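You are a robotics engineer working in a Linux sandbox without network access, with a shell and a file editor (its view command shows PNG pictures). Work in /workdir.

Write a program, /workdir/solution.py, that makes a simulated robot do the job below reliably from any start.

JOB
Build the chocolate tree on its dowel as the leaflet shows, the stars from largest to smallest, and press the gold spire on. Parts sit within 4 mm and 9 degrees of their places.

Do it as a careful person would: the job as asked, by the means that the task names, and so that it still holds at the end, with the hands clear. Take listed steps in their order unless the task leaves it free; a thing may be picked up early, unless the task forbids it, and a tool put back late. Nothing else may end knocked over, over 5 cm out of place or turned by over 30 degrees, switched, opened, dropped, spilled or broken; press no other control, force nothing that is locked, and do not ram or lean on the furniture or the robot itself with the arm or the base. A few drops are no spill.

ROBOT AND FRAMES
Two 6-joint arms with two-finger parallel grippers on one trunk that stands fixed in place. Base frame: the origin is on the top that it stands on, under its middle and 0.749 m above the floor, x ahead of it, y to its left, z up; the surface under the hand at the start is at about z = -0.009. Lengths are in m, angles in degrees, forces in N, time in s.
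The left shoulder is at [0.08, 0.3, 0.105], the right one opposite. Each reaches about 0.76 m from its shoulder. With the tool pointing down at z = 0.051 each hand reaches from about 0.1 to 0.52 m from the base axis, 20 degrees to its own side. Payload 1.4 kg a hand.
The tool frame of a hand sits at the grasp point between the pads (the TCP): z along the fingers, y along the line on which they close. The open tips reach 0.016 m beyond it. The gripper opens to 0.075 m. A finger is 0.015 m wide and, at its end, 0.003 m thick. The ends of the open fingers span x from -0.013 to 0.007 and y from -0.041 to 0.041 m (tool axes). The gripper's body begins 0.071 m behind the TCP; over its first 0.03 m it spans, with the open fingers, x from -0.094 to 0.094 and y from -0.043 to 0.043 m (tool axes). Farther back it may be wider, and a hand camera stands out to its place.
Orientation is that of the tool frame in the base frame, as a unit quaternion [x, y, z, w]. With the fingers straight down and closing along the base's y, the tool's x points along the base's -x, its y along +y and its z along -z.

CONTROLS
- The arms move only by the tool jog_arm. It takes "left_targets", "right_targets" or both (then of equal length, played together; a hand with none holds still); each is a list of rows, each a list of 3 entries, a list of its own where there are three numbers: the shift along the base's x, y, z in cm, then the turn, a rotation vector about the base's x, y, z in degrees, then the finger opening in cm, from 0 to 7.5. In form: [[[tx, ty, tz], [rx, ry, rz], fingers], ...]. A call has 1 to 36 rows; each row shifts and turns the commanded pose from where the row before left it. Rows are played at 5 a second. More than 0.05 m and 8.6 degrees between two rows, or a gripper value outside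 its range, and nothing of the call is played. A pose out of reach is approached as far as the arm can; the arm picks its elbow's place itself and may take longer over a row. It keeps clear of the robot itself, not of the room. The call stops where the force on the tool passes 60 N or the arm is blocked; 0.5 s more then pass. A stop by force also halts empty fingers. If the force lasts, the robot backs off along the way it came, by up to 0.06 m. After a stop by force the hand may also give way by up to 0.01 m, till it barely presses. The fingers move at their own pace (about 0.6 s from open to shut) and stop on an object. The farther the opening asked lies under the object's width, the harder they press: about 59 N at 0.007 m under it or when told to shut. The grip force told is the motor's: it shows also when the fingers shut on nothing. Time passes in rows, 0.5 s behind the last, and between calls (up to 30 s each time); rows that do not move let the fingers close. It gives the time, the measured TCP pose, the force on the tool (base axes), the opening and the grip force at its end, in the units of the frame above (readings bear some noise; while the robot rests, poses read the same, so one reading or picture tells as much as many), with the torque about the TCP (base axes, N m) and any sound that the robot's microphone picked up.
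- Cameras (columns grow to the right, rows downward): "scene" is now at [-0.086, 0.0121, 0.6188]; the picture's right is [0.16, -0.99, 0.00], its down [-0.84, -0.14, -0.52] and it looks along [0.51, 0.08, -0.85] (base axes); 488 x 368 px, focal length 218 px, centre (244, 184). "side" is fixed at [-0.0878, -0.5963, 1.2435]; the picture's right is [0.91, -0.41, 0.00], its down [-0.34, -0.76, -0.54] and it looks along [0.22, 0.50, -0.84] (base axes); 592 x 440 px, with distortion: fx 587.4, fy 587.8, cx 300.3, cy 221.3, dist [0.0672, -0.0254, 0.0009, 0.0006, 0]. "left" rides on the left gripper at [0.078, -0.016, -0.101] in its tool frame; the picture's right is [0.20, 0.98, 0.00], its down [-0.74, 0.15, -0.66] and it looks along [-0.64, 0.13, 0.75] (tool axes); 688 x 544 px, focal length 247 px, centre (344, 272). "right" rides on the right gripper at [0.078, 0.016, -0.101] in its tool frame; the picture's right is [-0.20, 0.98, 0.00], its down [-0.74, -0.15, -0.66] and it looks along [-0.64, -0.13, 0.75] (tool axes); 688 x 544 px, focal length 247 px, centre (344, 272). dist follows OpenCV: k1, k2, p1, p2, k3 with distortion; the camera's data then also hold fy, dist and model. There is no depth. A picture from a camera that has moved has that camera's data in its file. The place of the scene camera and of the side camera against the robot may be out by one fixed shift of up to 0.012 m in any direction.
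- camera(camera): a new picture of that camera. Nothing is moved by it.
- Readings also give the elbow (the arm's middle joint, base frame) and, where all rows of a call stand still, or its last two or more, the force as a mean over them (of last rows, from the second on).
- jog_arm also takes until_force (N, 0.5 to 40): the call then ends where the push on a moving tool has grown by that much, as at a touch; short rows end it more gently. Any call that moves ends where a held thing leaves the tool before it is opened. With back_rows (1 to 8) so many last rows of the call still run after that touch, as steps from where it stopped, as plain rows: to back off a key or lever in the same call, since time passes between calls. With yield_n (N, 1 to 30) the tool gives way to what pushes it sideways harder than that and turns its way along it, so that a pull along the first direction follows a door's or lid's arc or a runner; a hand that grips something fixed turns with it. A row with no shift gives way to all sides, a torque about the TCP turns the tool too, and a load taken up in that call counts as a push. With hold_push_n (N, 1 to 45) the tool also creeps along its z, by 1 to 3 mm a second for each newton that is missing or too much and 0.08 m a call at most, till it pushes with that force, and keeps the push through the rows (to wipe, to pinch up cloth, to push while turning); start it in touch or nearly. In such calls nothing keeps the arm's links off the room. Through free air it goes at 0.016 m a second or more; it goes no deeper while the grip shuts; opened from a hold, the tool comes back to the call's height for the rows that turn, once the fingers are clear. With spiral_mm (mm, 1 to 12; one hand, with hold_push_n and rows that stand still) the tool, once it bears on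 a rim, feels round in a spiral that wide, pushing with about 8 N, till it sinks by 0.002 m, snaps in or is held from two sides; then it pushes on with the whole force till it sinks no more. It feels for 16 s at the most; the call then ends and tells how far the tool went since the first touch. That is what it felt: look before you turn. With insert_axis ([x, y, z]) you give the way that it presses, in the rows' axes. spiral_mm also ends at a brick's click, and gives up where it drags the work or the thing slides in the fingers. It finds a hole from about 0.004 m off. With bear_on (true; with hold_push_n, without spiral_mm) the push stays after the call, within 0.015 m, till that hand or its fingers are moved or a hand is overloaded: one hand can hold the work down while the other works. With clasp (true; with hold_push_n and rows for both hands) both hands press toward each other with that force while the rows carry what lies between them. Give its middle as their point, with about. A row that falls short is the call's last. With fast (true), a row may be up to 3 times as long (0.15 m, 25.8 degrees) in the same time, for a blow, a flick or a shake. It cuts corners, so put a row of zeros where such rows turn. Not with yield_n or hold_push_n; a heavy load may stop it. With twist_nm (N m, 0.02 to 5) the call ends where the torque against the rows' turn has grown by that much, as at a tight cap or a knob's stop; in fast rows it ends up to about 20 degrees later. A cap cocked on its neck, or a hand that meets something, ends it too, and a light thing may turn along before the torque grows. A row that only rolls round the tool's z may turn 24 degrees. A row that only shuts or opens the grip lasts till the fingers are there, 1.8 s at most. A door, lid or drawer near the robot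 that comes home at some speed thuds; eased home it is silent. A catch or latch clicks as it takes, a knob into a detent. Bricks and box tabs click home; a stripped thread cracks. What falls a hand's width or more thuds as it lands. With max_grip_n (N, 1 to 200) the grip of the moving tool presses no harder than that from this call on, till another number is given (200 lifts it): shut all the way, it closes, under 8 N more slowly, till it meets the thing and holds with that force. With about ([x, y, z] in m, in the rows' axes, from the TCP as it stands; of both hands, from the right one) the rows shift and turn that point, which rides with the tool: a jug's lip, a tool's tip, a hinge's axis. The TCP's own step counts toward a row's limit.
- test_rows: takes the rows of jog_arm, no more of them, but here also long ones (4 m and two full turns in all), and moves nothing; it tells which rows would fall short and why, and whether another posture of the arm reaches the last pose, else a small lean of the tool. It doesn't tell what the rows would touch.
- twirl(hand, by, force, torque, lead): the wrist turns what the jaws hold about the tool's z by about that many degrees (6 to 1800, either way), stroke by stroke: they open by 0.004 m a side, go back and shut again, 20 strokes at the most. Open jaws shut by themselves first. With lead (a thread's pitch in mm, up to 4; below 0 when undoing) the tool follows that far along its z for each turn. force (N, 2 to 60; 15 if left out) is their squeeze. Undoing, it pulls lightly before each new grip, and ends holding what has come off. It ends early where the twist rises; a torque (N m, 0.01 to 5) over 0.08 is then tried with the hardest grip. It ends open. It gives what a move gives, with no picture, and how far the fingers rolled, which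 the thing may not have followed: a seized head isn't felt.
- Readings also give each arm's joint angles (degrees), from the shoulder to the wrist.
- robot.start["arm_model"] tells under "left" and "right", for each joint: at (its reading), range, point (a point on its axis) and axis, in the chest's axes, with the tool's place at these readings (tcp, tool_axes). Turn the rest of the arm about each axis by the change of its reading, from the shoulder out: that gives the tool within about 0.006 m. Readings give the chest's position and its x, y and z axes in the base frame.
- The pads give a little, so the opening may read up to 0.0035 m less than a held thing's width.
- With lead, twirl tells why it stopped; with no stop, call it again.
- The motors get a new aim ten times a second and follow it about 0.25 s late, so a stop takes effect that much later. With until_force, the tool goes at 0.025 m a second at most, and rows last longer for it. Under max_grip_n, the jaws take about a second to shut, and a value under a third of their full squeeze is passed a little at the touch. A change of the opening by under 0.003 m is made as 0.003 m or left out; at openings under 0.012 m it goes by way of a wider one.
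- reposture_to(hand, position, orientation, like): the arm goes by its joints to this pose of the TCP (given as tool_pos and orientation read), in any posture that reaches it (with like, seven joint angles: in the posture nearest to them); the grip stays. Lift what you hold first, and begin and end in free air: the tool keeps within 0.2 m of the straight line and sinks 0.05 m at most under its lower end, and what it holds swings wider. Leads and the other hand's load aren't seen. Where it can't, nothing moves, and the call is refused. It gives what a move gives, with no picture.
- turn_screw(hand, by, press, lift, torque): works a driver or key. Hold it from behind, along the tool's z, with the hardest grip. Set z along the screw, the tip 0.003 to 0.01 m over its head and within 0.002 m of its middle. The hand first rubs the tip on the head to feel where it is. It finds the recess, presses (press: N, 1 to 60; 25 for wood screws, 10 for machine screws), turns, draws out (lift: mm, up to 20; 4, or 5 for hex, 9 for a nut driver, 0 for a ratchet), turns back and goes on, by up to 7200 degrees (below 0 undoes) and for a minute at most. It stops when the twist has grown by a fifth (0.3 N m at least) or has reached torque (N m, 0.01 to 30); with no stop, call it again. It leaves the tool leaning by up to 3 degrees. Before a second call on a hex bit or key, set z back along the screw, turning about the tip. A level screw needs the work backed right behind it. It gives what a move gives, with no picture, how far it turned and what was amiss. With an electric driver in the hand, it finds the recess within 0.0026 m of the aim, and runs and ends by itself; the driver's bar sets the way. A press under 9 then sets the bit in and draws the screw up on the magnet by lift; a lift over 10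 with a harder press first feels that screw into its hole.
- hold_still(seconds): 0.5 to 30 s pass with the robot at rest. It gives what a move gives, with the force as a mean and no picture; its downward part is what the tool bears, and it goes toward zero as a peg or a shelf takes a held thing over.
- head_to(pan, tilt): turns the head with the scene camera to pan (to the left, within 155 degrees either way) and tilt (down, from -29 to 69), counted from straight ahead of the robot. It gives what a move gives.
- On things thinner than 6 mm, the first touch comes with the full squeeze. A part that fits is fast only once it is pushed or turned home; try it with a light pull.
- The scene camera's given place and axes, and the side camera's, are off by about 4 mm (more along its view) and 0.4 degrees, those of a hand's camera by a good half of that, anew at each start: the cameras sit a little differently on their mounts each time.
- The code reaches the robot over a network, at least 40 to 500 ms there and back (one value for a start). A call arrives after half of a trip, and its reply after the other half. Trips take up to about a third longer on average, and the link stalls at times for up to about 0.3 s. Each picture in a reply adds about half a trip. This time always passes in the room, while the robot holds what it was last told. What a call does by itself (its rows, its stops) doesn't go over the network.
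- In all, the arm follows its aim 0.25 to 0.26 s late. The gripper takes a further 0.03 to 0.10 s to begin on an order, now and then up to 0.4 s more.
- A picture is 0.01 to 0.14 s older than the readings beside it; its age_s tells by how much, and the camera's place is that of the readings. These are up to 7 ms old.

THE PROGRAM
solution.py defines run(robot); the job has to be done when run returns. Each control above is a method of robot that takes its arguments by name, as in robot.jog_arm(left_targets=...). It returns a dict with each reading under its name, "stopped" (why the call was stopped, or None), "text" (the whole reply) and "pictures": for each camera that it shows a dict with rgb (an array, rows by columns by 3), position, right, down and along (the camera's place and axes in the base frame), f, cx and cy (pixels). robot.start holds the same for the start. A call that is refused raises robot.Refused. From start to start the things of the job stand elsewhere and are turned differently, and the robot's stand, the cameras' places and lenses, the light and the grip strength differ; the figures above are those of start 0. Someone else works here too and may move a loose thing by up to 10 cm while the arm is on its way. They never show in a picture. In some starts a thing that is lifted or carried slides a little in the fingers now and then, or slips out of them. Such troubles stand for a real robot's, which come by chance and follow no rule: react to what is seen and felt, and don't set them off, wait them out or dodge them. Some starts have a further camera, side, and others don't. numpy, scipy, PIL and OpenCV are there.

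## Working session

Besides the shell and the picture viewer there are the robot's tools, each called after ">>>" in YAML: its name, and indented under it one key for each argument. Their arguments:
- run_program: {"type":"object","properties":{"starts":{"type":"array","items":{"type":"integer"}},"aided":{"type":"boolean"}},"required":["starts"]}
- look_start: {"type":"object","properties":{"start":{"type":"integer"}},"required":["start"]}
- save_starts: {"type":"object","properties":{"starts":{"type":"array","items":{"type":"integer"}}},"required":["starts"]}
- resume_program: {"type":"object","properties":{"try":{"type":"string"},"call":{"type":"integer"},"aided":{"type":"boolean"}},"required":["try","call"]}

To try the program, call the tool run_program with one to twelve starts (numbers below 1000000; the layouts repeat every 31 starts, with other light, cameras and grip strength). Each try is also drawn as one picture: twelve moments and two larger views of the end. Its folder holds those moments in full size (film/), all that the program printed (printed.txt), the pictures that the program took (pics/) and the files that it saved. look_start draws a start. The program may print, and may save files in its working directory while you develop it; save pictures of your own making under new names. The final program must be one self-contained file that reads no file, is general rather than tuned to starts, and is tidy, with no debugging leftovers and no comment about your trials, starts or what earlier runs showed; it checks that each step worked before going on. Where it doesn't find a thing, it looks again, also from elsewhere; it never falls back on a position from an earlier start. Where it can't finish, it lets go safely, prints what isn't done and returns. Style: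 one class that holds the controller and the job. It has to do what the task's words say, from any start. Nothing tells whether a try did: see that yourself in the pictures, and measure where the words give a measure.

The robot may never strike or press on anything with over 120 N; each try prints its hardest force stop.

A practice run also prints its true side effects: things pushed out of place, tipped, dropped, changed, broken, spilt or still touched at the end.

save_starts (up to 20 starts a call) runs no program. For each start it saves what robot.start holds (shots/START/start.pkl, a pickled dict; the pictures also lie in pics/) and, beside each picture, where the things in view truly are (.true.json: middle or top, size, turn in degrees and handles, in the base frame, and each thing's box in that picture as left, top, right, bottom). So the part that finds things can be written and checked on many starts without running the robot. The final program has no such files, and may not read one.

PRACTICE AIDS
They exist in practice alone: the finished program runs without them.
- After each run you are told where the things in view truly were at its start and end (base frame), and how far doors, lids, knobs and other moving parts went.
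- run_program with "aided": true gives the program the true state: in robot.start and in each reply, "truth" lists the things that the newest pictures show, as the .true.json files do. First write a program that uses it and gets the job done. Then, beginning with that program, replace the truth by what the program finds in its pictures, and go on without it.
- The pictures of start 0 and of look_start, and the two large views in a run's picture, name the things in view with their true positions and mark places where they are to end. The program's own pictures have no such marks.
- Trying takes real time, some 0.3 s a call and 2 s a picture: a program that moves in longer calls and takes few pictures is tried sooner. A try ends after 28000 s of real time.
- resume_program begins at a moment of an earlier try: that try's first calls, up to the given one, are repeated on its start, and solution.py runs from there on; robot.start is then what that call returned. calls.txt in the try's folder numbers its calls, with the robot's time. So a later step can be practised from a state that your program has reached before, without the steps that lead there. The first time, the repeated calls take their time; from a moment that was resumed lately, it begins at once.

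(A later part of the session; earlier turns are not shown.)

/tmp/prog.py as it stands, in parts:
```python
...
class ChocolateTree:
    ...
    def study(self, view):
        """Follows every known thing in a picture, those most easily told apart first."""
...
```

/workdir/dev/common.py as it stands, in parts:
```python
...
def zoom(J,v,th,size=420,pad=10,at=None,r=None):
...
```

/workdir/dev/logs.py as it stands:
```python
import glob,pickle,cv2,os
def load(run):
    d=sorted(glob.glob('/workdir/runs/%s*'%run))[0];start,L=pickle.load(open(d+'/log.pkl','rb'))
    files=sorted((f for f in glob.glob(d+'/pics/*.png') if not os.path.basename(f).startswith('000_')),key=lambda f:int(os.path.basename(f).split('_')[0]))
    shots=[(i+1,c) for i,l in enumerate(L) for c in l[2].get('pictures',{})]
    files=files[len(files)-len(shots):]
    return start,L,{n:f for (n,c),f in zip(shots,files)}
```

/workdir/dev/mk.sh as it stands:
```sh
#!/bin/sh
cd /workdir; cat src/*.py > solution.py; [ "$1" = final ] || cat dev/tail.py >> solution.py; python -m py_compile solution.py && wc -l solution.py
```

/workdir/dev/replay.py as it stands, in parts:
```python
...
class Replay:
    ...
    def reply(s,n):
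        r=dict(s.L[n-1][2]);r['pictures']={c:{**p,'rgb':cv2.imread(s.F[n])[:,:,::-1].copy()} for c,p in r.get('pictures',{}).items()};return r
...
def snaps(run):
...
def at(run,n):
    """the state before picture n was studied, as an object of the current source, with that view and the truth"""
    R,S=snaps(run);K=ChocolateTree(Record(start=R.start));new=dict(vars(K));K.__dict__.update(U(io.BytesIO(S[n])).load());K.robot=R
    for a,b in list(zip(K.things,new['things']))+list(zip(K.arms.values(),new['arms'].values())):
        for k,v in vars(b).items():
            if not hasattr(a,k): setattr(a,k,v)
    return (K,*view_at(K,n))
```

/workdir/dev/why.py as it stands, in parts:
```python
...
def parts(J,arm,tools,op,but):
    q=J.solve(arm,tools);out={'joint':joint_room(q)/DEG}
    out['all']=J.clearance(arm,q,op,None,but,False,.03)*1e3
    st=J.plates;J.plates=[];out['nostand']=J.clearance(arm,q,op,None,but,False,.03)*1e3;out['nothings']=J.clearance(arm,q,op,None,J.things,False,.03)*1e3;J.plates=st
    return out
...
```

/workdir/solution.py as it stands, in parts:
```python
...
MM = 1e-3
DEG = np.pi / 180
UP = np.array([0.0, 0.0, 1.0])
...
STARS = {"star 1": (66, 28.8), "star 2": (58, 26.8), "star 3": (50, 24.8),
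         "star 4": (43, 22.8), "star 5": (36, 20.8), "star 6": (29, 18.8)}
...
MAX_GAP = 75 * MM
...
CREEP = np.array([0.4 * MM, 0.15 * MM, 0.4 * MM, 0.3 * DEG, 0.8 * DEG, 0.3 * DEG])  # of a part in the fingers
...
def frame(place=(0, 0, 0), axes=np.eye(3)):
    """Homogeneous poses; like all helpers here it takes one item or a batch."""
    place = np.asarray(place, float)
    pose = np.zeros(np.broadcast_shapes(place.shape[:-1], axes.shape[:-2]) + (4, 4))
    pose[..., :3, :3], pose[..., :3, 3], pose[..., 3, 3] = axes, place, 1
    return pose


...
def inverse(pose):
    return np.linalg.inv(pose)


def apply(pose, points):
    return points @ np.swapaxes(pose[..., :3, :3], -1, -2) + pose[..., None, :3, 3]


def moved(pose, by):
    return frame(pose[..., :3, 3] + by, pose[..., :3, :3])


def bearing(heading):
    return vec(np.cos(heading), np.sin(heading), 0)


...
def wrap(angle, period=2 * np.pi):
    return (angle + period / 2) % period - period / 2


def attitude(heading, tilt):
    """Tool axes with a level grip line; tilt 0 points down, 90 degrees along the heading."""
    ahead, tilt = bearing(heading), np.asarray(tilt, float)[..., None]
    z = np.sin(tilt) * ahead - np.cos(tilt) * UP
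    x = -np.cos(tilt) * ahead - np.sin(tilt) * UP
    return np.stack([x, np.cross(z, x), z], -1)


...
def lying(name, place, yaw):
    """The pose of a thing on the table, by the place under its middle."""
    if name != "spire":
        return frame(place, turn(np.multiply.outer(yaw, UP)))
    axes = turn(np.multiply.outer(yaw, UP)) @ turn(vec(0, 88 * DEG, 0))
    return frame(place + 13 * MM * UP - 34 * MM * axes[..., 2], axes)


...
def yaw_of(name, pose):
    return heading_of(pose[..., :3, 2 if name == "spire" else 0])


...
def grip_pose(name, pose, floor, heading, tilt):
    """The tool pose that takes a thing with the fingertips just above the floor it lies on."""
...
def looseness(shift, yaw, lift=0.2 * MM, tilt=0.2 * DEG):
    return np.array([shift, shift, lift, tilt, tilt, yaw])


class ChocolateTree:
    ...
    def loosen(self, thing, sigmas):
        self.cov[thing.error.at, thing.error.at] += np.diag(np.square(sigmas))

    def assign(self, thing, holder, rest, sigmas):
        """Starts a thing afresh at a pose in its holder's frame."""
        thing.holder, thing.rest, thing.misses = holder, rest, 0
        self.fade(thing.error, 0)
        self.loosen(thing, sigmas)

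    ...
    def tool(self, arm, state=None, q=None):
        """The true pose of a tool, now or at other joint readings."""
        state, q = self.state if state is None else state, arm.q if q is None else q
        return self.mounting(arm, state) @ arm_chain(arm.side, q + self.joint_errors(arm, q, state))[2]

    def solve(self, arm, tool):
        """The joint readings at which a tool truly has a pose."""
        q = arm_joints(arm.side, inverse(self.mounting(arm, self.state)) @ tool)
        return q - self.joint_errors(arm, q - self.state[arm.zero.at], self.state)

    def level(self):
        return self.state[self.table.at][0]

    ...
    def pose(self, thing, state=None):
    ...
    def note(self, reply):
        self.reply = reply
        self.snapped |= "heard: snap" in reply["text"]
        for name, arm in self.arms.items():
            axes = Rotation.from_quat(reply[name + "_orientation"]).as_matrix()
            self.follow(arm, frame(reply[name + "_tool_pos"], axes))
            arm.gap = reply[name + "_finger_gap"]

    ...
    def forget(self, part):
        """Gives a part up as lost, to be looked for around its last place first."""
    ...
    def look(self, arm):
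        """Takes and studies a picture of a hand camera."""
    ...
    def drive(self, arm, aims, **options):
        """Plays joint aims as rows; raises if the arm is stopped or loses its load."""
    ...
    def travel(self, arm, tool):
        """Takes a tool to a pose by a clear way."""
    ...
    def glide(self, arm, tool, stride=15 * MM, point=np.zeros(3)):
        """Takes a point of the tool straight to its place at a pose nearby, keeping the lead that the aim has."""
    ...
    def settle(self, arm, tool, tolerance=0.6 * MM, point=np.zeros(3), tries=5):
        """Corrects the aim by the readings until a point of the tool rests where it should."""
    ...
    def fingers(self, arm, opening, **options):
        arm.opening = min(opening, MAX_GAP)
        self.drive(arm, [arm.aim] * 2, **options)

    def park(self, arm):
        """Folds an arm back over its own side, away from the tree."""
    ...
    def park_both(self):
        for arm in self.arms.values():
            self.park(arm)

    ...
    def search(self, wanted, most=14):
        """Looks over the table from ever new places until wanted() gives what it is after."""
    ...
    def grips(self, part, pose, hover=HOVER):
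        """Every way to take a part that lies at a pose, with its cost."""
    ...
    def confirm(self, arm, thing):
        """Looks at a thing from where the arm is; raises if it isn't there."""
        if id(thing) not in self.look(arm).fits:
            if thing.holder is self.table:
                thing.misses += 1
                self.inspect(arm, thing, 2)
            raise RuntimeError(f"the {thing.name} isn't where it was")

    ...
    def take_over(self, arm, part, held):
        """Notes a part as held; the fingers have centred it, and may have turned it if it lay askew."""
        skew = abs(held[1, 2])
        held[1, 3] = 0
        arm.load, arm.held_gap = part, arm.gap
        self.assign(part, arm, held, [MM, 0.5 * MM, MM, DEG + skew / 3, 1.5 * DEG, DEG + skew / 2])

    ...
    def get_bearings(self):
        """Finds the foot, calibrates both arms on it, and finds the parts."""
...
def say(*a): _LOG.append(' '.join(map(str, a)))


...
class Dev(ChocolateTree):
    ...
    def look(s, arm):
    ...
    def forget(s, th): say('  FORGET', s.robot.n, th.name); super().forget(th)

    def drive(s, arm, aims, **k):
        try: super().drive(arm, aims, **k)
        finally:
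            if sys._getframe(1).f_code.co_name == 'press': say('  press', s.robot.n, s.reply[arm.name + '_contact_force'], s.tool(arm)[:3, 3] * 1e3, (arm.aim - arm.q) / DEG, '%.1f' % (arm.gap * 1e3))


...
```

```bash
cd /workdir/dev; cat > /tmp/a.py <<'E'
import sys;sys.path.insert(0,'/workdir/dev')
from replay import *
ims=[]
for run,n in (('020_start9',116),('020_start9',128),('020_start9',220),('020_start16',128),('020_start16',162),('020_start16',None)):
    if n is None:
        R,S=snaps(run);n=[k for k in sorted(S) if k>164][1]
    K,v,tr=at(run,n);p=K.parts[1];K.study(v)
    if p.holder is None: p=K.parts[11] if K.parts[11].holder else K.foot
    ims.append(zoom(K,v,p,480,10 if p is K.parts[1] else 80))
cv2.imwrite('/workdir/v/a.png',np.vstack([np.hstack(ims[:3]),np.hstack(ims[3:])]))
E
python /tmp/a.py; grep -A200 "PLAN.*star 1" ../runs/020_start16/dev.txt | head -16 | cut -c1-190
```

```text
PLAN 103 t137 star 1 right h39 a35 cost 0.1  [ 62.5 -13.1]
  look 106 r confirm fits 3 known 15 | star 1 q0.89 n353 [4.5 1.3 1.8] tilt0 yaw0
  look 111 r confirm fits 3 known 15 | star 1 q0.89 n291 [4.6 1.3 1.7] tilt0 yaw0
  grasp 126 True 66.1 23.4
  look 128 r pick fits 4 known 15 | star 1 q0.75 n219 [ 4.8  0.2 21.3] tilt21 yaw0 | foot MISS [2.  1.1 1.9] tilt0
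  look 131 r put_down fits 8 known 15 | star 1 q0.67 n162 [-4.2 -2.2 21.7] tilt20 yaw9 | foot q0.76 n69 [2.1 1.1 1.9] tilt0
  FORGET 138 ring
  look 138 r confirm fits 8 known 14 | star 1 q0.54 n339 [-1.3 -5.   2. ] tilt0 yaw2
PLAN 140 t181 star 1 left h277 a35 cost 0.1  [24.1 -8.3]
  look 143 l confirm fits 7 known 15 | star 1 q0.53 n353 [-0.7 -3.9  2.2] tilt0 yaw1
  FORGET 146 ring
  look 146 l confirm fits 7 known 14 | star 1 q0.56 n269 [-0.6 -3.8  2.2] tilt0 yaw1
  grasp 160 True 64.7 24.3
  look 162 l pick fits 4 known 14 | star 1 MISS [  1.9 -10.4  23.2] tilt23 yaw-1 | foot q0.81 n93 [ 0.1 -0.8  2.3] tilt0
   ! 164 stopped in row 7 (left hand): the held thing left the tool; the commanded pose is now the measured one []
  FORGET 164 star 1Traceback (most recent call last):
  File "/tmp/a.py", line 9, in <module>
    ims.append(zoom(K,v,p,480,10 if p is K.parts[1] else 80))
               ~~~~^^^^^^^^^^^^^^^^^^^^^^^^^^^^^^^^^^^^^^^^^
  File "/workdir/dev/common.py", line 44, in zoom
    c=(uv.min(0)+uv.max(0))/2 if at is None else pixels(v,apply(C,np.array([at],float)))[0];r=r or (uv.max(0)-uv.min(0)).max()/2+pad
       ~~~~~~^^^
    return umr_minimum(a, axis, None, out, keepdims, initial, where)
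ValueError: zero-size array to reduction operation minimum which has no identity
```

View /workdir/v/a.png

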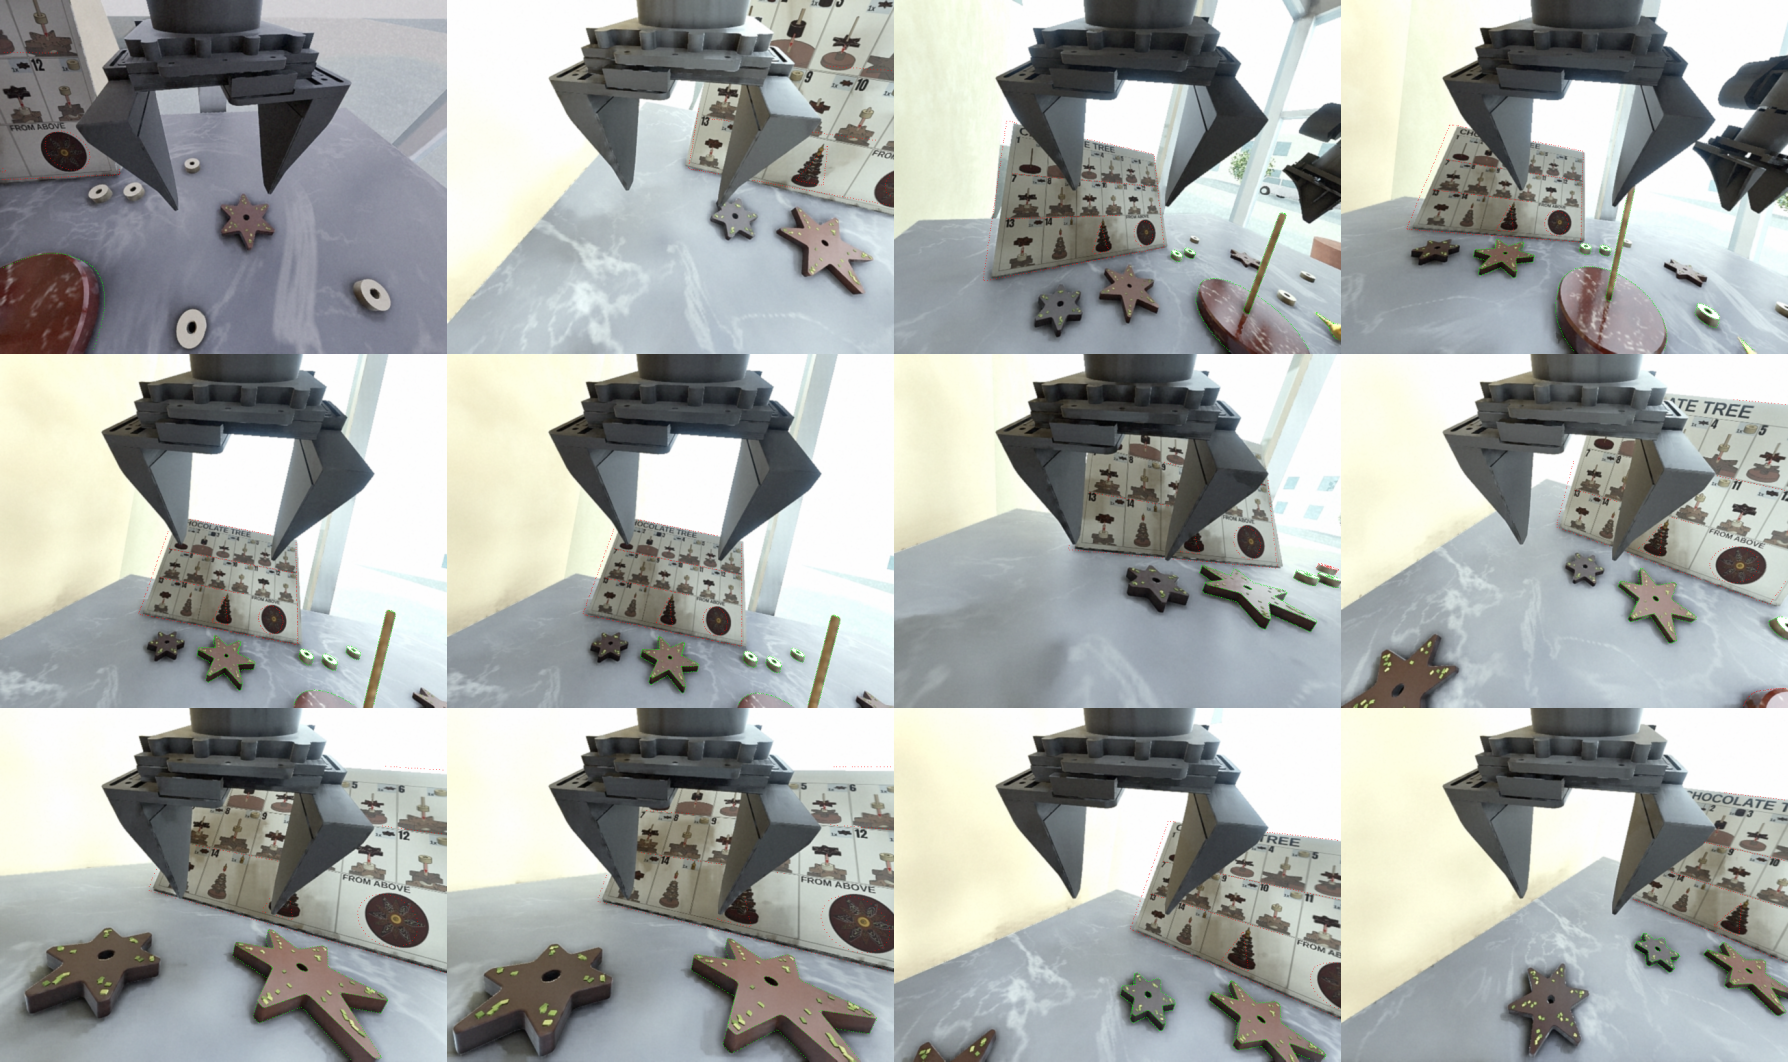

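```bash
cd /workdir/dev; cat > /tmp/a.py <<'E'
import sys;sys.path.insert(0,'/workdir/dev')
from replay import *
ims=[]
for run,n in (('020_start9',116),('020_start9',128),('020_start9',220),('020_start16',128),('020_start16',162),('020_start16',143)):
    K,v,tr=at(run,n);p=K.parts[1];K.study(v)
    ims.append(zoom(K,v,p,480))
cv2.imwrite('/workdir/v/dent.png',np.vstack([np.hstack(ims[:3]),np.hstack(ims[3:])]))
E
python /tmp/a.py
```

```text
(no output)
```

View /workdir/v/dent.png

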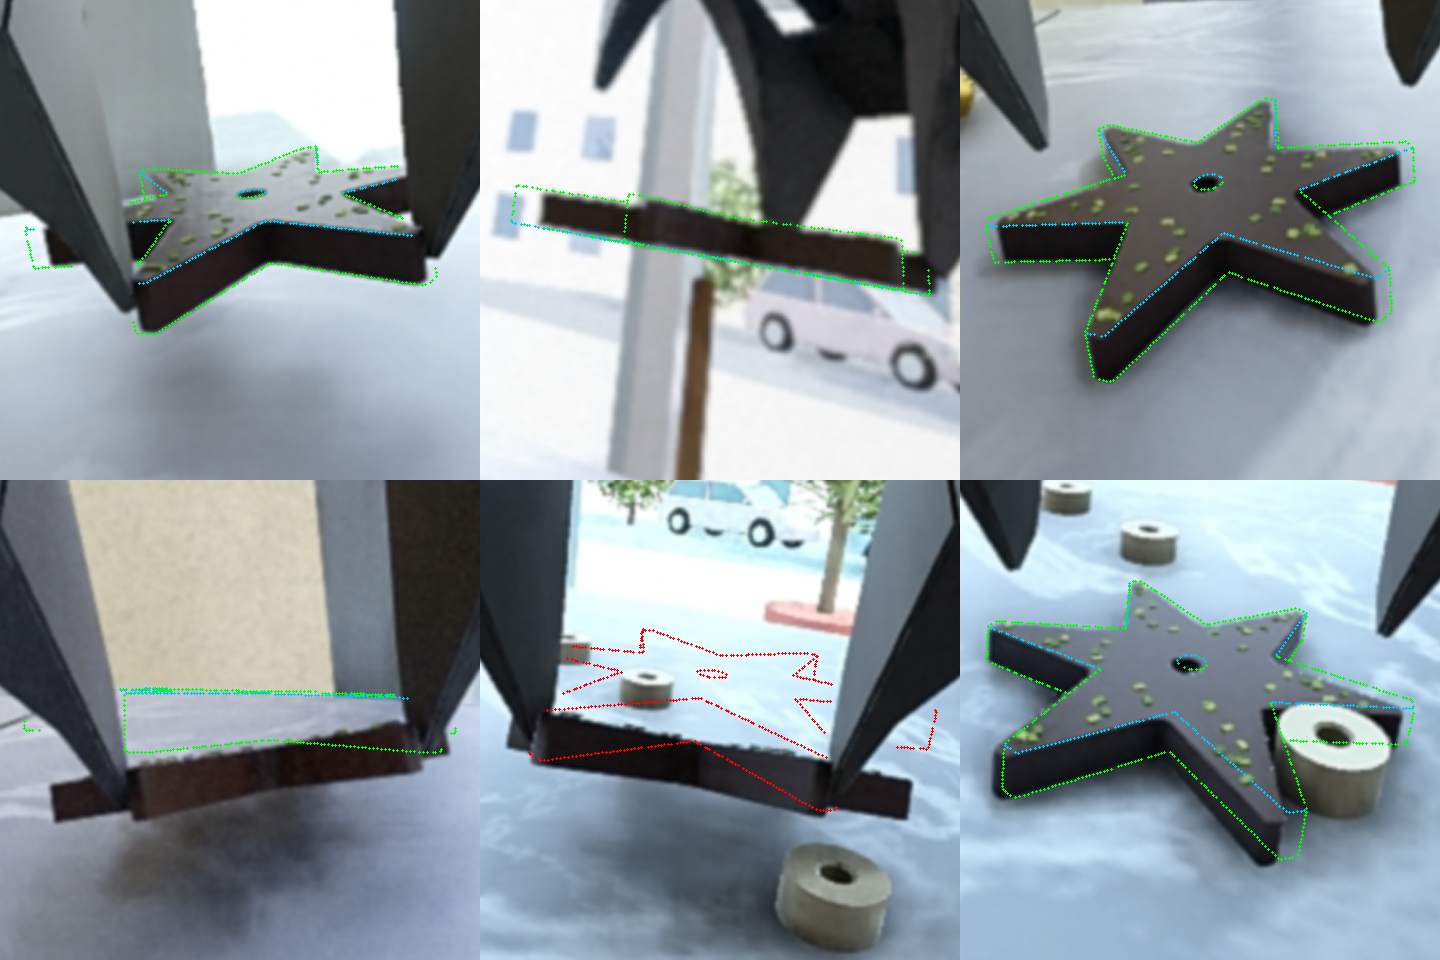

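```bash
cd /workdir/dev; cat > x4.py <<'E'

class Dev(Dev):
    def run(s):
        s.get_bearings(); part = s.parts[1]; s.park_both(); s.target = part
        ways = s.grips(part, s.pose(part)); cnt = {}
        for w in ways:
            if 0 < w.tilt: k = (w.arm.name, round(w.heading / DEG)); cnt[k] = cnt.get(k, 0) + 5 - min(w.cost, 4)
        an, h = max(cnt, key=cnt.get); arm = s.arms[an]; h *= DEG; arm.opening = MAX_GAP
        first = True
        for tilt, inset, clear in ((35, 0, 3.9), (35, 0, .7), (35, -3, .7), (35, 3, .7), (35, 30, .7), (45, 32, .7), (48, 0, .7), (20, 0, .7), (5, 0, .7), (5, 25, .7)):
            for force in (4, 6, 8, 13):
                try:
                    if s.one(part, arm, h, tilt, inset, clear, force, first): break
                except RuntimeError as e: say('EXP', tilt, inset, 'trouble', e); arm.load = None; break
                finally: first = False

    def one(s, part, arm, h, tilt, inset, clear, force, touch):
        t = tilt * DEG
        def goal(lift):
            g = grip_pose(part.name, s.pose(part), s.level() + lift, h, t)
            low = apply(g, np.array([[6.3, 0, 14.8]]) * MM)[0, 2] - s.level() - lift
            return moved(g, inset * MM * np.cross(g[:3, 1], UP) + (clear * MM - low) * UP)
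        def low(): return (apply(s.tool(arm), np.array([[6.3, 0, 14.8]]) * MM)[0, 2] - s.level()) * 1e3
        if touch: s.travel(arm, goal(.05)); s.look(arm)
        else: s.glide(arm, goal(.03))
        s.glide(arm, goal(.018)); s.settle(arm, goal(.018), MM); s.look(arm); s.settle(arm, goal(.018))
        s.glide(arm, goal(MM), 8 * MM); s.settle(arm, goal(0), .6 * MM, tries=3)
        if touch:
            o = []; a0 = arm.aim; d = s.solve(arm, goal(-MM)) - s.solve(arm, goal(0))
            for k in range(1, 13):
                s.drive(arm, [a0 + k * d] * 2); o.append('%.1f/%.0f' % (low(), s.reply[arm.name + '_contact_force'][2]))
            say('EXP touch', *o); s.drive(arm, [a0 - 6 * d] * 2); s.settle(arm, goal(0), .6 * MM)
        z = low(); here = s.tool(arm); pose = s.pose(part)
        s.fingers(arm, 0, max_grip_n=force)
        for _ in range(6):
            gap = arm.gap; s.fingers(arm, 0)
            if gap - arm.gap < .5 * MM: break
        s.glide(arm, moved(here, .025 * UP)); s.fingers(arm, 0); f = s.reply[arm.name + '_gripper_force']; gap = arm.gap
        s.robot.camera(camera=arm.name); tr = s.tr(part)
        say('EXP tilt', tilt, 'inset', inset, 'z %.1f' % z, 'F', force, '%.1f' % f, 'gap %.1f' % (gap * 1e3), 'droop', tr['tilt'], 'up %.0f' % ((tr['centre'][2] - pose[2, 3]) * 1e3 - 6))
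        s.glide(arm, moved(here, MM * UP)); s.fingers(arm, MAX_GAP); s.loosen(part, looseness(3 * MM, 3 * DEG, 0, 0)); s.glide(arm, moved(here, .02 * UP))
        return tr['tilt'] < 5 and tr['centre'][2] - pose[2, 3] > .018
E
./mk.sh; cat x4.py >> ../solution.py
```

```text
1932 solution.py
```

>>> run_program:
  starts: [0,16,7,14]
  aided: true

```text
start 0: the program ran to its end; ended at 732 s after 741 calls; force stops 0; side effects: none; picture: runs/021_start0/film.png
truly, at the start (base frame, m): marble tree foot middle [0.32, 0.118, 0.094], turned -64.0 degrees; chocolate trunk middle [0.288, -0.029, 0.004], turned -113.0 degrees; chocolate star middle [0.533, -0.142, -0.003], turned -158.0 degrees; white chocolate ring middle [0.215, -0.08, -0.002], turned 97.0 degrees; chocolate star middle [0.374, 0.404, -0.003], turned -86.0 degrees; white chocolate ring middle [0.453, 0.098, -0.002], turned 10.0 degrees; chocolate star middle [0.21, 0.465, -0.003], turned 109.0 degrees; white chocolate ring middle [0.416, -0.136, -0.002], turned 171.0 degrees; chocolate star middle [0.222, -0.166, -0.003], turned 36.0 degrees; white chocolate ring middle [0.372, -0.263, -0.002], turned 44.0 degrees; chocolate star middle [0.087, 0.161, -0.003], turned -155.0 degrees; white chocolate ring middle [0.39, 0.555, -0.002], turned -32.0 degrees; chocolate star middle [0.389, -0.344, -0.003], turned -57.0 degrees; gold spire middle [0.478, 0.166, 0.005], turned -25.0 degrees; chocolate tree leaflet middle [0.619, 0.388, 0.124], turned -86.0 degrees
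truly, at the end (base frame, m): marble tree foot middle [0.32, 0.118, 0.094], turned -64.0 degrees; chocolate trunk middle [0.288, -0.029, 0.004], turned -113.0 degrees; chocolate star middle [0.514, -0.151, -0.003], turned -151.0 degrees; white chocolate ring middle [0.215, -0.08, -0.002], turned 97.0 degrees; chocolate star middle [0.374, 0.404, -0.003], turned -86.0 degrees; white chocolate ring middle [0.453, 0.098, -0.002], turned 10.0 degrees; chocolate star middle [0.21, 0.465, -0.003], turned 109.0 degrees; white chocolate ring middle [0.416, -0.136, -0.002], turned 171.0 degrees; chocolate star middle [0.222, -0.166, -0.003], turned 36.0 degrees; white chocolate ring middle [0.372, -0.263, -0.002], turned 44.0 degrees; chocolate star middle [0.087, 0.161, -0.003], turned -155.0 degrees; white chocolate ring middle [0.39, 0.555, -0.002], turned -32.0 degrees; chocolate star middle [0.389, -0.344, -0.003], turned -57.0 degrees; gold spire middle [0.478, 0.166, 0.005], turned -25.0 degrees; chocolate tree leaflet middle [0.619, 0.388, 0.124], turned -86.0 degrees
stack 0 snapped False calls 741 pics 88 clock 732.4 cpu 18

start 16: the program ran to its end; ended at 677 s after 691 calls; force stops 0; side effects: none; picture: runs/021_start16/film.png
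truly, at the start (base frame, m): marble tree foot middle [0.346, 0.091, 0.1], turned -81.0 degrees; chocolate trunk middle [0.224, 0.153, 0.01], turned 87.0 degrees; chocolate star middle [0.621, -0.132, 0.003], turned -111.0 degrees; white chocolate ring middle [0.265, 0.224, 0.004], turned 87.0 degrees; chocolate star middle [0.296, 0.379, 0.003], turned 35.0 degrees; white chocolate ring middle [0.448, -0.082, 0.004], turned 107.0 degrees; chocolate star middle [0.445, 0.291, 0.003], turned 94.0 degrees; white chocolate ring middle [0.296, -0.194, 0.004], turned 142.0 degrees; chocolate star middle [0.559, 0.034, 0.003], turned -51.0 degrees; white chocolate ring middle [0.365, -0.243, 0.004], turned 132.0 degrees; chocolate star middle [0.495, 0.422, 0.003], turned 114.0 degrees; white chocolate ring middle [0.373, -0.058, 0.004], turned -124.0 degrees; chocolate star middle [0.197, 0.057, 0.003], turned -111.0 degrees; gold spire middle [0.409, -0.148, 0.01], turned 120.0 degrees; chocolate tree leaflet middle [0.653, 0.313, 0.129], turned -93.0 degrees
truly, at the end (base frame, m): marble tree foot middle [0.346, 0.091, 0.1], turned -81.0 degrees; chocolate trunk middle [0.224, 0.153, 0.01], turned 87.0 degrees; chocolate star middle [0.58, -0.154, 0.003], turned -109.0 degrees; white chocolate ring middle [0.265, 0.224, 0.004], turned 87.0 degrees; chocolate star middle [0.296, 0.379, 0.003], turned 35.0 degrees; white chocolate ring middle [0.448, -0.082, 0.004], turned 107.0 degrees; chocolate star middle [0.445, 0.291, 0.003], turned 94.0 degrees; white chocolate ring middle [0.296, -0.194, 0.004], turned 142.0 degrees; chocolate star middle [0.559, 0.034, 0.003], turned -51.0 degrees; white chocolate ring middle [0.365, -0.243, 0.004], turned 132.0 degrees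; chocolate star middle [0.495, 0.422, 0.003], turned 114.0 degrees; white chocolate ring middle [0.373, -0.058, 0.004], turned -124.0 degrees; chocolate star middle [0.197, 0.057, 0.003], turned -111.0 degrees; gold spire middle [0.409, -0.148, 0.01], turned 120.0 degrees
stack 0 snapped False calls 691 pics 78 clock 677.4 cpu 23

start 7: the program ran to its end; ended at 635 s after 491 calls; force stops 1, the hardest at 74 N; side effects: tr star0 is still touched; picture: runs/021_start7/film.png
truly, at the start (base frame, m): marble tree foot middle [0.41, 0.102, 0.097], turned -166.0 degrees; chocolate trunk middle [0.272, 0.278, 0.007], turned 114.0 degrees; chocolate star middle [0.241, -0.266, 0.0], turned -13.0 degrees; white chocolate ring middle [0.426, 0.369, 0.001], turned 114.0 degrees; chocolate star middle [0.555, 0.243, 0.0], turned -149.0 degrees; white chocolate ring middle [0.184, 0.155, 0.001], turned 78.0 degrees; chocolate star middle [0.396, 0.478, 0.0], turned -50.0 degrees; white chocolate ring middle [0.473, -0.132, 0.001], turned -122.0 degrees; chocolate star middle [0.267, -0.02, 0.0], turned -168.0 degrees; white chocolate ring middle [0.438, -0.081, 0.001], turned 25.0 degrees; chocolate star middle [0.628, 0.383, 0.0], turned 140.0 degrees; white chocolate ring middle [0.607, 0.112, 0.001], turned 63.0 degrees; chocolate star middle [0.12, -0.145, 0.0], turned 58.0 degrees; gold spire middle [0.508, -0.039, 0.008], turned 69.0 degrees; chocolate tree leaflet middle [0.789, 0.092, 0.127], turned -136.0 degrees
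truly, at the end (base frame, m): marble tree foot middle [0.41, 0.102, 0.097], turned -166.0 degrees; chocolate trunk middle [0.272, 0.278, 0.007], turned 114.0 degrees; chocolate star middle [0.188, -0.288, 0.0], turned -21.0 degrees; white chocolate ring middle [0.426, 0.369, 0.001], turned 114.0 degrees; chocolate star middle [0.555, 0.243, 0.0], turned -149.0 degrees; white chocolate ring middle [0.184, 0.155, 0.001], turned 78.0 degrees; chocolate star middle [0.396, 0.478, 0.0], turned -50.0 degrees; white chocolate ring middle [0.473, -0.132, 0.001], turned -122.0 degrees; chocolate star middle [0.267, -0.02, 0.0], turned -168.0 degrees; white chocolate ring middle [0.438, -0.081, 0.001], turned 25.0 degrees; chocolate star middle [0.628, 0.383, 0.0], turned 140.0 degrees; white chocolate ring middle [0.607, 0.112, 0.001], turned 63.0 degrees; chocolate star middle [0.12, -0.145, 0.0], turned 58.0 degrees; gold spire middle [0.508, -0.039, 0.008], turned 69.0 degrees
stack 0 snapped False calls 491 pics 67 clock 635.1 cpu 14

start 14: the program ran to its end; ended at 363 s after 268 calls; force stops 0; side effects: none; picture: runs/021_start14/film.png
truly, at the start (base frame, m): marble tree foot middle [0.351, 0.029, 0.098], turned -93.0 degrees; chocolate trunk middle [0.216, -0.013, 0.008], turned -41.0 degrees; chocolate star middle [0.39, -0.208, 0.001], turned -76.0 degrees; white chocolate ring middle [0.096, 0.089, 0.002], turned 121.0 degrees; chocolate star middle [0.284, 0.233, 0.001], turned 107.0 degrees; white chocolate ring middle [0.212, 0.067, 0.002], turned -11.0 degrees; chocolate star middle [0.265, 0.431, 0.001], turned 73.0 degrees; white chocolate ring middle [0.472, -0.32, 0.002], turned -124.0 degrees; chocolate star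 middle [0.546, -0.094, 0.001], turned 162.0 degrees; white chocolate ring middle [0.386, -0.318, 0.002], turned 1.0 degrees; chocolate star middle [0.408, 0.298, 0.001], turned 127.0 degrees; white chocolate ring middle [0.604, 0.052, 0.002], turned 152.0 degrees; chocolate star middle [0.365, -0.428, 0.001], turned -21.0 degrees; gold spire middle [0.194, -0.165, 0.009], turned 4.0 degrees; chocolate tree leaflet middle [0.611, 0.328, 0.128], turned -87.0 degrees
truly, at the end (base frame, m): marble tree foot middle [0.351, 0.029, 0.098], turned -93.0 degrees; chocolate trunk middle [0.216, -0.013, 0.008], turned -41.0 degrees; chocolate star middle [0.385, -0.211, 0.001], turned -75.0 degrees; white chocolate ring middle [0.096, 0.089, 0.002], turned 121.0 degrees; chocolate star middle [0.284, 0.233, 0.001], turned 107.0 degrees; white chocolate ring middle [0.212, 0.067, 0.002], turned -11.0 degrees; chocolate star middle [0.265, 0.431, 0.001], turned 73.0 degrees; white chocolate ring middle [0.472, -0.32, 0.002], turned -124.0 degrees; chocolate star middle [0.546, -0.094, 0.001], turned 162.0 degrees; white chocolate ring middle [0.386, -0.318, 0.002], turned 1.0 degrees; chocolate star middle [0.408, 0.298, 0.001], turned 127.0 degrees; white chocolate ring middle [0.604, 0.052, 0.002], turned 152.0 degrees; chocolate star middle [0.365, -0.428, 0.001], turned -21.0 degrees; gold spire middle [0.194, -0.165, 0.009], turned 4.0 degrees; chocolate tree leaflet middle [0.611, 0.328, 0.128], turned -87.0 degrees
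stack 0 snapped False calls 268 pics 38 clock 362.9 cpu 17
```

```bash
cd /workdir; for d in runs/021_*; do echo $d; grep ^EXP $d/dev.txt; done
```

```text
runs/021_start0
EXP touch 3.5/2 2.7/2 1.3/3 0.4/2 0.2/5 -0.1/6 -0.4/6 -0.6/8 -0.9/9 -1.2/14 -1.5/16 -1.5/19
EXP tilt 35 inset 0 z 4.6 F 4 4.2 gap 69.7 droop 11 up 11
EXP tilt 35 inset 0 z 3.6 F 6 8.7 gap 69.3 droop 11 up 10
EXP tilt 35 inset 0 z 3.2 F 8 8.6 gap 69.3 droop 11 up 10
EXP tilt 35 inset 0 z 3.5 F 13 13.0 gap 68.9 droop 11 up 10
EXP tilt 35 inset 0 z 0.7 F 4 6.2 gap 69.5 droop 11 up 11
EXP tilt 35 inset 0 z 0.4 F 6 4.3 gap 69.7 droop 10 up 10
EXP tilt 35 inset 0 z 1.0 F 8 8.0 gap 69.3 droop 10 up 9
EXP tilt 35 inset 0 z 0.6 F 13 12.6 gap 68.9 droop 1 up 18
EXP tilt 35 inset -3 z 0.6 F 4 5.1 gap 69.5 droop 10 up 10
EXP tilt 35 inset -3 z 1.3 F 6 5.3 gap 69.5 droop 10 up 10
EXP tilt 35 inset -3 z 0.6 F 8 6.0 gap 69.5 droop 10 up 10
EXP tilt 35 inset -3 z 0.9 F 13 14.1 gap 68.9 droop 2 up 17
EXP tilt 35 inset 3 z 0.3 F 4 4.1 gap 69.5 droop 11 up 10
EXP tilt 35 inset 3 z 0.8 F 6 4.7 gap 69.5 droop 10 up 9
EXP tilt 35 inset 3 z 0.4 F 8 5.6 gap 69.5 droop 11 up 10
EXP tilt 35 inset 3 z 1.1 F 13 13.6 gap 68.9 droop 10 up 10
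EXP 35 30 trouble the right arm was stopped: stopped in row 4 (right hand): the held thing left the tool; the commanded pose is now the measured one
EXP tilt 45 inset 32 z 8.2 F 4 14.0 gap 0.0 droop 0 up -1
EXP tilt 45 inset 32 z 0.9 F 6 7.9 gap 58.4 droop 3 up 18
EXP tilt 48 inset 0 z 0.6 F 4 3.6 gap 69.7 droop 10 up 10
EXP tilt 48 inset 0 z 0.6 F 6 5.7 gap 69.5 droop 9 up 9
EXP tilt 48 inset 0 z 0.3 F 8 5.9 gap 69.5 droop 10 up 9
EXP tilt 48 inset 0 z 0.6 F 13 13.6 gap 68.9 droop 1 up 18
EXP tilt 20 inset 0 z 0.7 F 4 4.2 gap 69.7 droop 10 up 9
EXP tilt 20 inset 0 z 0.4 F 6 6.1 gap 69.5 droop 10 up 9
EXP tilt 20 inset 0 z 0.8 F 8 4.9 gap 69.5 droop 10 up 10
EXP tilt 20 inset 0 z 0.4 F 13 13.8 gap 68.9 droop 1 up 19
EXP tilt 5 inset 0 z 1.2 F 4 4.7 gap 69.5 droop 11 up 10
EXP tilt 5 inset 0 z 0.5 F 6 5.3 gap 69.5 droop 10 up 9
EXP tilt 5 inset 0 z 0.8 F 8 9.9 gap 69.3 droop 10 up 9
EXP tilt 5 inset 0 z 1.0 F 13 12.8 gap 68.9 droop 0 up 19
EXP tilt 5 inset 25 z 1.2 F 4 5.8 gap 59.6 droop 11 up 12
EXP tilt 5 inset 25 z 0.8 F 6 3.3 gap 60.1 droop 15 up 15
EXP tilt 5 inset 25 z 1.0 F 8 7.0 gap 59.8 droop 15 up 15
EXP tilt 5 inset 25 z 0.2 F 13 12.2 gap 59.2 droop 13 up 14
runs/021_start14
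EXP touch 3.0/3 2.1/2 1.3/1 0.6/5 0.6/5 0.2/11 -0.2/17 -0.3/18 -2.7/19 -2.9/22 -3.4/25 -3.6/27
EXP tilt 35 inset 0 z 3.3 F 4 3.4 gap 69.7 droop 0 up 21
EXP tilt 35 inset 0 z 0.7 F 4 4.8 gap 69.4 droop 1 up 23
EXP tilt 35 inset -3 z 0.7 F 4 4.5 gap 69.4 droop 1 up 21
EXP tilt 35 inset 3 z 0.5 F 4 3.2 gap 69.7 droop 1 up 22
EXP tilt 35 inset 30 z 0.3 F 4 6.3 gap 58.6 droop 1 up 22
EXP tilt 45 inset 32 z 0.6 F 4 6.9 gap 58.3 droop 1 up 22
EXP tilt 48 inset 0 z 0.5 F 4 3.1 gap 69.7 droop 0 up 24
EXP tilt 20 inset 0 z 0.4 F 4 4.7 gap 69.4 droop 0 up 23
EXP tilt 5 inset 0 z 0.4 F 4 3.2 gap 69.7 droop 0 up 23
EXP tilt 5 inset 25 z 1.1 F 4 4.5 gap 59.4 droop 0 up 25
runs/021_start16
EXP touch 2.1/2 2.1/3 0.3/2 0.3/2 0.0/5 0.0/4 -0.6/6 -1.1/10 -1.4/12 -1.5/11 -1.8/13 -2.0/13
EXP 35 0 trouble the right arm was stopped: stopped in row 4 (right hand): the held thing left the tool; the commanded pose is now the measured one
EXP tilt 35 inset 0 z 0.3 F 4 0.1 gap 0.6 droop 0 up -1
EXP tilt 35 inset 0 z 0.7 F 6 4.7 gap 69.4 droop 10 up 9
EXP tilt 35 inset 0 z 0.9 F 8 7.3 gap 69.2 droop 8 up 7
EXP tilt 35 inset 0 z 1.2 F 13 11.6 gap 68.8 droop 9 up 8
EXP tilt 35 inset -3 z 0.7 F 4 4.3 gap 69.5 droop 7 up 6
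EXP tilt 35 inset -3 z 0.3 F 6 6.9 gap 69.2 droop 9 up 8
EXP tilt 35 inset -3 z 0.7 F 8 6.8 gap 69.2 droop 10 up 8
EXP tilt 35 inset -3 z 0.5 F 13 11.6 gap 68.8 droop 8 up 7
EXP tilt 35 inset 3 z 0.3 F 4 4.5 gap 69.5 droop 9 up 8
EXP tilt 35 inset 3 z 0.6 F 6 6.4 gap 69.2 droop 9 up 8
EXP tilt 35 inset 3 z 0.9 F 8 11.8 gap 68.8 droop 9 up 8
EXP tilt 35 inset 3 z 0.6 F 13 12.3 gap 68.8 droop 9 up 8
EXP tilt 35 inset 30 z 0.8 F 4 6.0 gap 57.7 droop 6 up 12
EXP tilt 35 inset 30 z 0.6 F 6 6.7 gap 58.1 droop 11 up 10
EXP tilt 35 inset 30 z 0.7 F 8 5.2 gap 58.0 droop 10 up 8
EXP tilt 35 inset 30 z 0.9 F 13 11.7 gap 57.0 droop 4 up 13
EXP tilt 45 inset 32 z 0.8 F 4 5.5 gap 58.2 droop 11 up 10
EXP tilt 45 inset 32 z 0.9 F 6 9.0 gap 58.1 droop 4 up 12
EXP tilt 45 inset 32 z 0.6 F 8 6.7 gap 58.2 droop 6 up 12
EXP tilt 45 inset 32 z 0.4 F 13 14.7 gap 57.7 droop 4 up 10
EXP tilt 48 inset 0 z 0.7 F 4 6.0 gap 69.4 droop 9 up 8
EXP tilt 48 inset 0 z 0.4 F 6 3.8 gap 69.6 droop 9 up 8
EXP tilt 48 inset 0 z 0.8 F 8 8.3 gap 69.0 droop 9 up 8
EXP tilt 48 inset 0 z 0.6 F 13 11.9 gap 68.8 droop 8 up 7
EXP tilt 20 inset 0 z 0.0 F 4 4.0 gap 69.5 droop 10 up 8
EXP tilt 20 inset 0 z 0.6 F 6 5.4 gap 69.4 droop 10 up 9
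EXP tilt 20 inset 0 z 0.8 F 8 8.7 gap 69.0 droop 9 up 8
EXP tilt 20 inset 0 z 1.2 F 13 11.8 gap 68.8 droop 9 up 8
EXP 5 0 trouble a pose is out of the right arm's reach
EXP 5 25 trouble a pose is out of the right arm's reach
runs/021_start7
EXP touch 2.5/-1 1.8/0 1.3/6 1.3/8 1.0/11 0.7/15 0.4/18 -0.5/21 -1.0/22 -2.1/24 -2.3/27 -2.5/34
EXP tilt 35 inset 0 z 4.2 F 4 4.5 gap 70.0 droop 12 up 8
EXP tilt 35 inset 0 z 4.2 F 6 4.6 gap 69.7 droop 10 up 7
EXP tilt 35 inset 0 z 3.2 F 8 9.9 gap 69.7 droop 0 up 20
EXP tilt 35 inset 0 z 0.8 F 4 7.2 gap 69.7 droop 1 up 16
EXP tilt 35 inset -3 z 1.3 F 4 6.9 gap 69.7 droop 1 up 18
EXP tilt 35 inset 3 z 1.2 F 4 4.0 gap 70.0 droop 12 up 8
EXP tilt 35 inset 3 z 1.2 F 6 6.7 gap 69.7 droop 12 up 8
EXP tilt 35 inset 3 z 1.0 F 8 9.5 gap 69.7 droop 9 up 5
EXP tilt 35 inset 3 z 1.2 F 13 13.4 gap 69.4 droop 1 up 19
EXP tilt 35 inset 30 z 1.0 F 4 6.0 gap 58.5 droop 14 up 10
EXP tilt 35 inset 30 z 1.3 F 6 4.6 gap 58.8 droop 15 up 11
EXP tilt 35 inset 30 z 1.0 F 8 6.2 gap 59.2 droop 14 up 10
EXP tilt 35 inset 30 z 1.1 F 13 11.2 gap 59.2 droop 1 up 18
EXP tilt 45 inset 32 z 1.1 F 4 6.3 gap 59.2 droop 2 up 17
EXP 48 0 trouble the right arm was stopped: a pose was out of reach
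EXP tilt 20 inset 0 z 1.1 F 4 6.3 gap 69.7 droop 10 up 6
EXP tilt 20 inset 0 z 1.5 F 6 4.9 gap 69.7 droop 11 up 9
EXP tilt 20 inset 0 z 1.2 F 8 7.1 gap 69.7 droop 0 up 19
EXP tilt 5 inset 0 z 1.5 F 4 6.1 gap 69.7 droop 10 up 7
EXP tilt 5 inset 0 z 1.5 F 6 5.0 gap 69.7 droop 11 up 8
EXP tilt 5 inset 0 z 1.8 F 8 6.6 gap 69.7 droop 0 up 19
EXP tilt 5 inset 25 z 1.4 F 4 6.3 gap 60.2 droop 13 up 10
EXP tilt 5 inset 25 z 1.6 F 6 0.0 gap 40.8 droop 0 up -3
EXP tilt 5 inset 25 z 1.5 F 8 0.0 gap 37.4 droop 0 up -3
EXP 5 25 trouble the right arm was stopped: stopped in row 1 (right hand): the force on the tool passed its limit at 74 N (the readings are from after the stop); the commanded pose is now the measured one
```

```bash
cd /workdir/dev; tail -12 ../runs/021_start7/dev.txt | cut -c1-150; cat > x5.py <<'E'

def seated(name, t):
    tip, n = STARS[name]; al = np.arctan((n / 2 - 2.3) / (tip - .866 * n)); ta, tb = np.tan(al), np.tan(30 * DEG - al)
    L = 10.8 * np.cos(t) + 10.7 * np.tan(t); e = L * tb / (1 + ta * tb)
    return 2 * (.866 * n + e) * MM, (n / 2 - e * ta) * MM

class Dev(Dev):
    def run(s):
        s.get_bearings()
        for k, cfg in ((1, ((45, 0, 7, 1), (45, 2.5, 7, 1), (45, 2.5, 4, 0), (50, 2.5, 7, 1), (40, 2.5, 7, 1), (30, 2.5, 7, 0), (15, 2.5, 7, 0))), (3, ((45, 2.5, 7, 1),)), (7, ((45, 2.5, 7, 1),)), (11, ((45, 2.5, 7, 1),))):
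            part = s.parts[k]; s.target = part
            if part.holder is not s.table: continue
            s.park_both()
            for c in cfg:
                try: s.one(part, *c)
                except (RuntimeError, ValueError) as e:
                    say('EXP', part.name, c, 'trouble', e)
                    for a in s.arms.values(): a.load = None; s.fingers(a, MAX_GAP)
                    if part.holder is not None: s.forget(part)
                    if not s.search(lambda: part.holder, 4): break

    def one(s, part, tilt, push, force, carry):
        t = tilt * DEG; w, af = seated(part.name, t)
        way = min([x for x in s.grips(part, s.pose(part)) if abs(x.tilt - t) < .01], key=lambda x: x.cost); arm, h = way.arm, way.heading
        def goal(lift, fw):
            P = s.pose(part); hh = h + wrap(yaw_of(part.name, P) + 30 * DEG - h, 60 * DEG); R = attitude(hh, t)
            p = P[:3, 3] + (fw * MM - af) * bearing(hh) - R @ (np.array([-4.5, 0, 14.8]) * MM)
            p[2] = s.level() + lift + 1.4 * MM - (R @ (np.array([6.3, 0, 14.8]) * MM))[2]
            return frame(p, R)
        arm.opening = min(w + 14 * MM, MAX_GAP); op = arm.opening
        s.travel(arm, goal(.04, -4)); s.confirm(arm, part)
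        s.glide(arm, goal(.016, -4)); s.settle(arm, goal(.016, -4), MM)
        s.glide(arm, goal(MM, -4), 8 * MM); s.settle(arm, goal(0, -4), MM, tries=2)
        g = goal(0, push); s.glide(arm, g, 3 * MM); s.settle(arm, g, .8 * MM, tries=3)
        here = s.tool(arm); pose = s.pose(part); z = (here - g)[:3, 3] * 1e3; c0 = np.array(s.tr(part)['centre']); fw = np.cross(g[:3, 1], UP)
        s.fingers(arm, 0, max_grip_n=force)
        for _ in range(6):
            gap = arm.gap; s.fingers(arm, 0)
            if gap - arm.gap < .5 * MM: break
        s.robot.camera(camera=arm.name); c1 = np.array(s.tr(part)['centre'])
        o = ['EXP', part.name, 'tilt', tilt, 'push', push, 'F', force, 'dz %.1f' % z[2], 'moved %.1f of %.1f' % ((c1 - c0) @ fw * 1e3, push + z @ fw), 'gap %.1f/%.1f' % (arm.gap * 1e3, w * 1e3), 'N %.1f' % s.reply[arm.name + '_gripper_force']]
        s.take_over(arm, part, inverse(goal(0, 0)) @ pose); s.loosen(part, 3 * CREEP)
        def see():
            v = s.look(arm); tr = s.tr(part); f = v.fits.get(id(part)); e = s.state[part.error.at]
            o.extend(['| droop', tr['tilt'], 'up %.0f' % ((tr['centre'][2] - c0[2]) * 1e3), 'est p%.1f q%.2f' % (e[4] / DEG, f.quality if f else 0)])
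        s.glide(arm, moved(here, .05 * UP)); s.settle(arm, moved(here, .05 * UP), 2 * MM); see()
        if carry:
            s.park(arm); s.travel(arm, moved(here, .05 * UP)); s.settle(arm, moved(here, .05 * UP), 2 * MM); s.note(s.robot.hold_still(seconds=25)); s.loosen(part, 2 * CREEP); see()
        say(*o)
        s.glide(arm, moved(here, 2 * MM * UP)); arm.load = None; s.assign(part, s.table, lying(part.name, pose[:3, 3] * [1, 1, 0], yaw_of(part.name, pose)), looseness(4 * MM, 3 * DEG))
        s.fingers(arm, op); s.glide(arm, moved(here, .04 * UP - .01 * fw)); s.look(arm)
E
./mk.sh; cat x5.py >> ../solution.py
```

```text
EXP tilt 5 inset 0 z 1.5 F 6 5.0 gap 69.7 droop 11 up 8
  look 408 r one fits 2 known 15 | star 1 q0.85 n296 [-3.3 -5.8  3.3] tilt0 yaw0
EXP tilt 5 inset 0 z 1.8 F 8 6.6 gap 69.7 droop 0 up 19
  look 427 r one fits 1 known 15 | star 1 q0.80 n303 [-3.8 -6.1  3.3] tilt0 yaw1
EXP tilt 5 inset 25 z 1.4 F 4 6.3 gap 60.2 droop 13 up 10
  look 449 r one fits 1 known 15 | star 1 q0.80 n301 [-3.5 -5.5  3.3] tilt0 yaw1
EXP tilt 5 inset 25 z 1.6 F 6 0.0 gap 40.8 droop 0 up -3
  look 468 r one fits 1 known 15 | star 1 q0.79 n330 [-2.1 -4.7  3.3] tilt0 yaw0
EXP tilt 5 inset 25 z 1.5 F 8 0.0 gap 37.4 droop 0 up -3
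  look 489 r one fits 0 known 15 | star 1 MISS [22.9  6.3  3.3] tilt0 yaw-2
   ! 491 stopped in row 1 (right hand): the force on the tool passed its limit at 74 N (the readings are from after the stop); the commanded pose is n
EXP 5 25 trouble the right arm was stopped: stopped in row 1 (right hand): the force on the tool passed its limit at 74 N (the readings are from after
1932 solution.py
```

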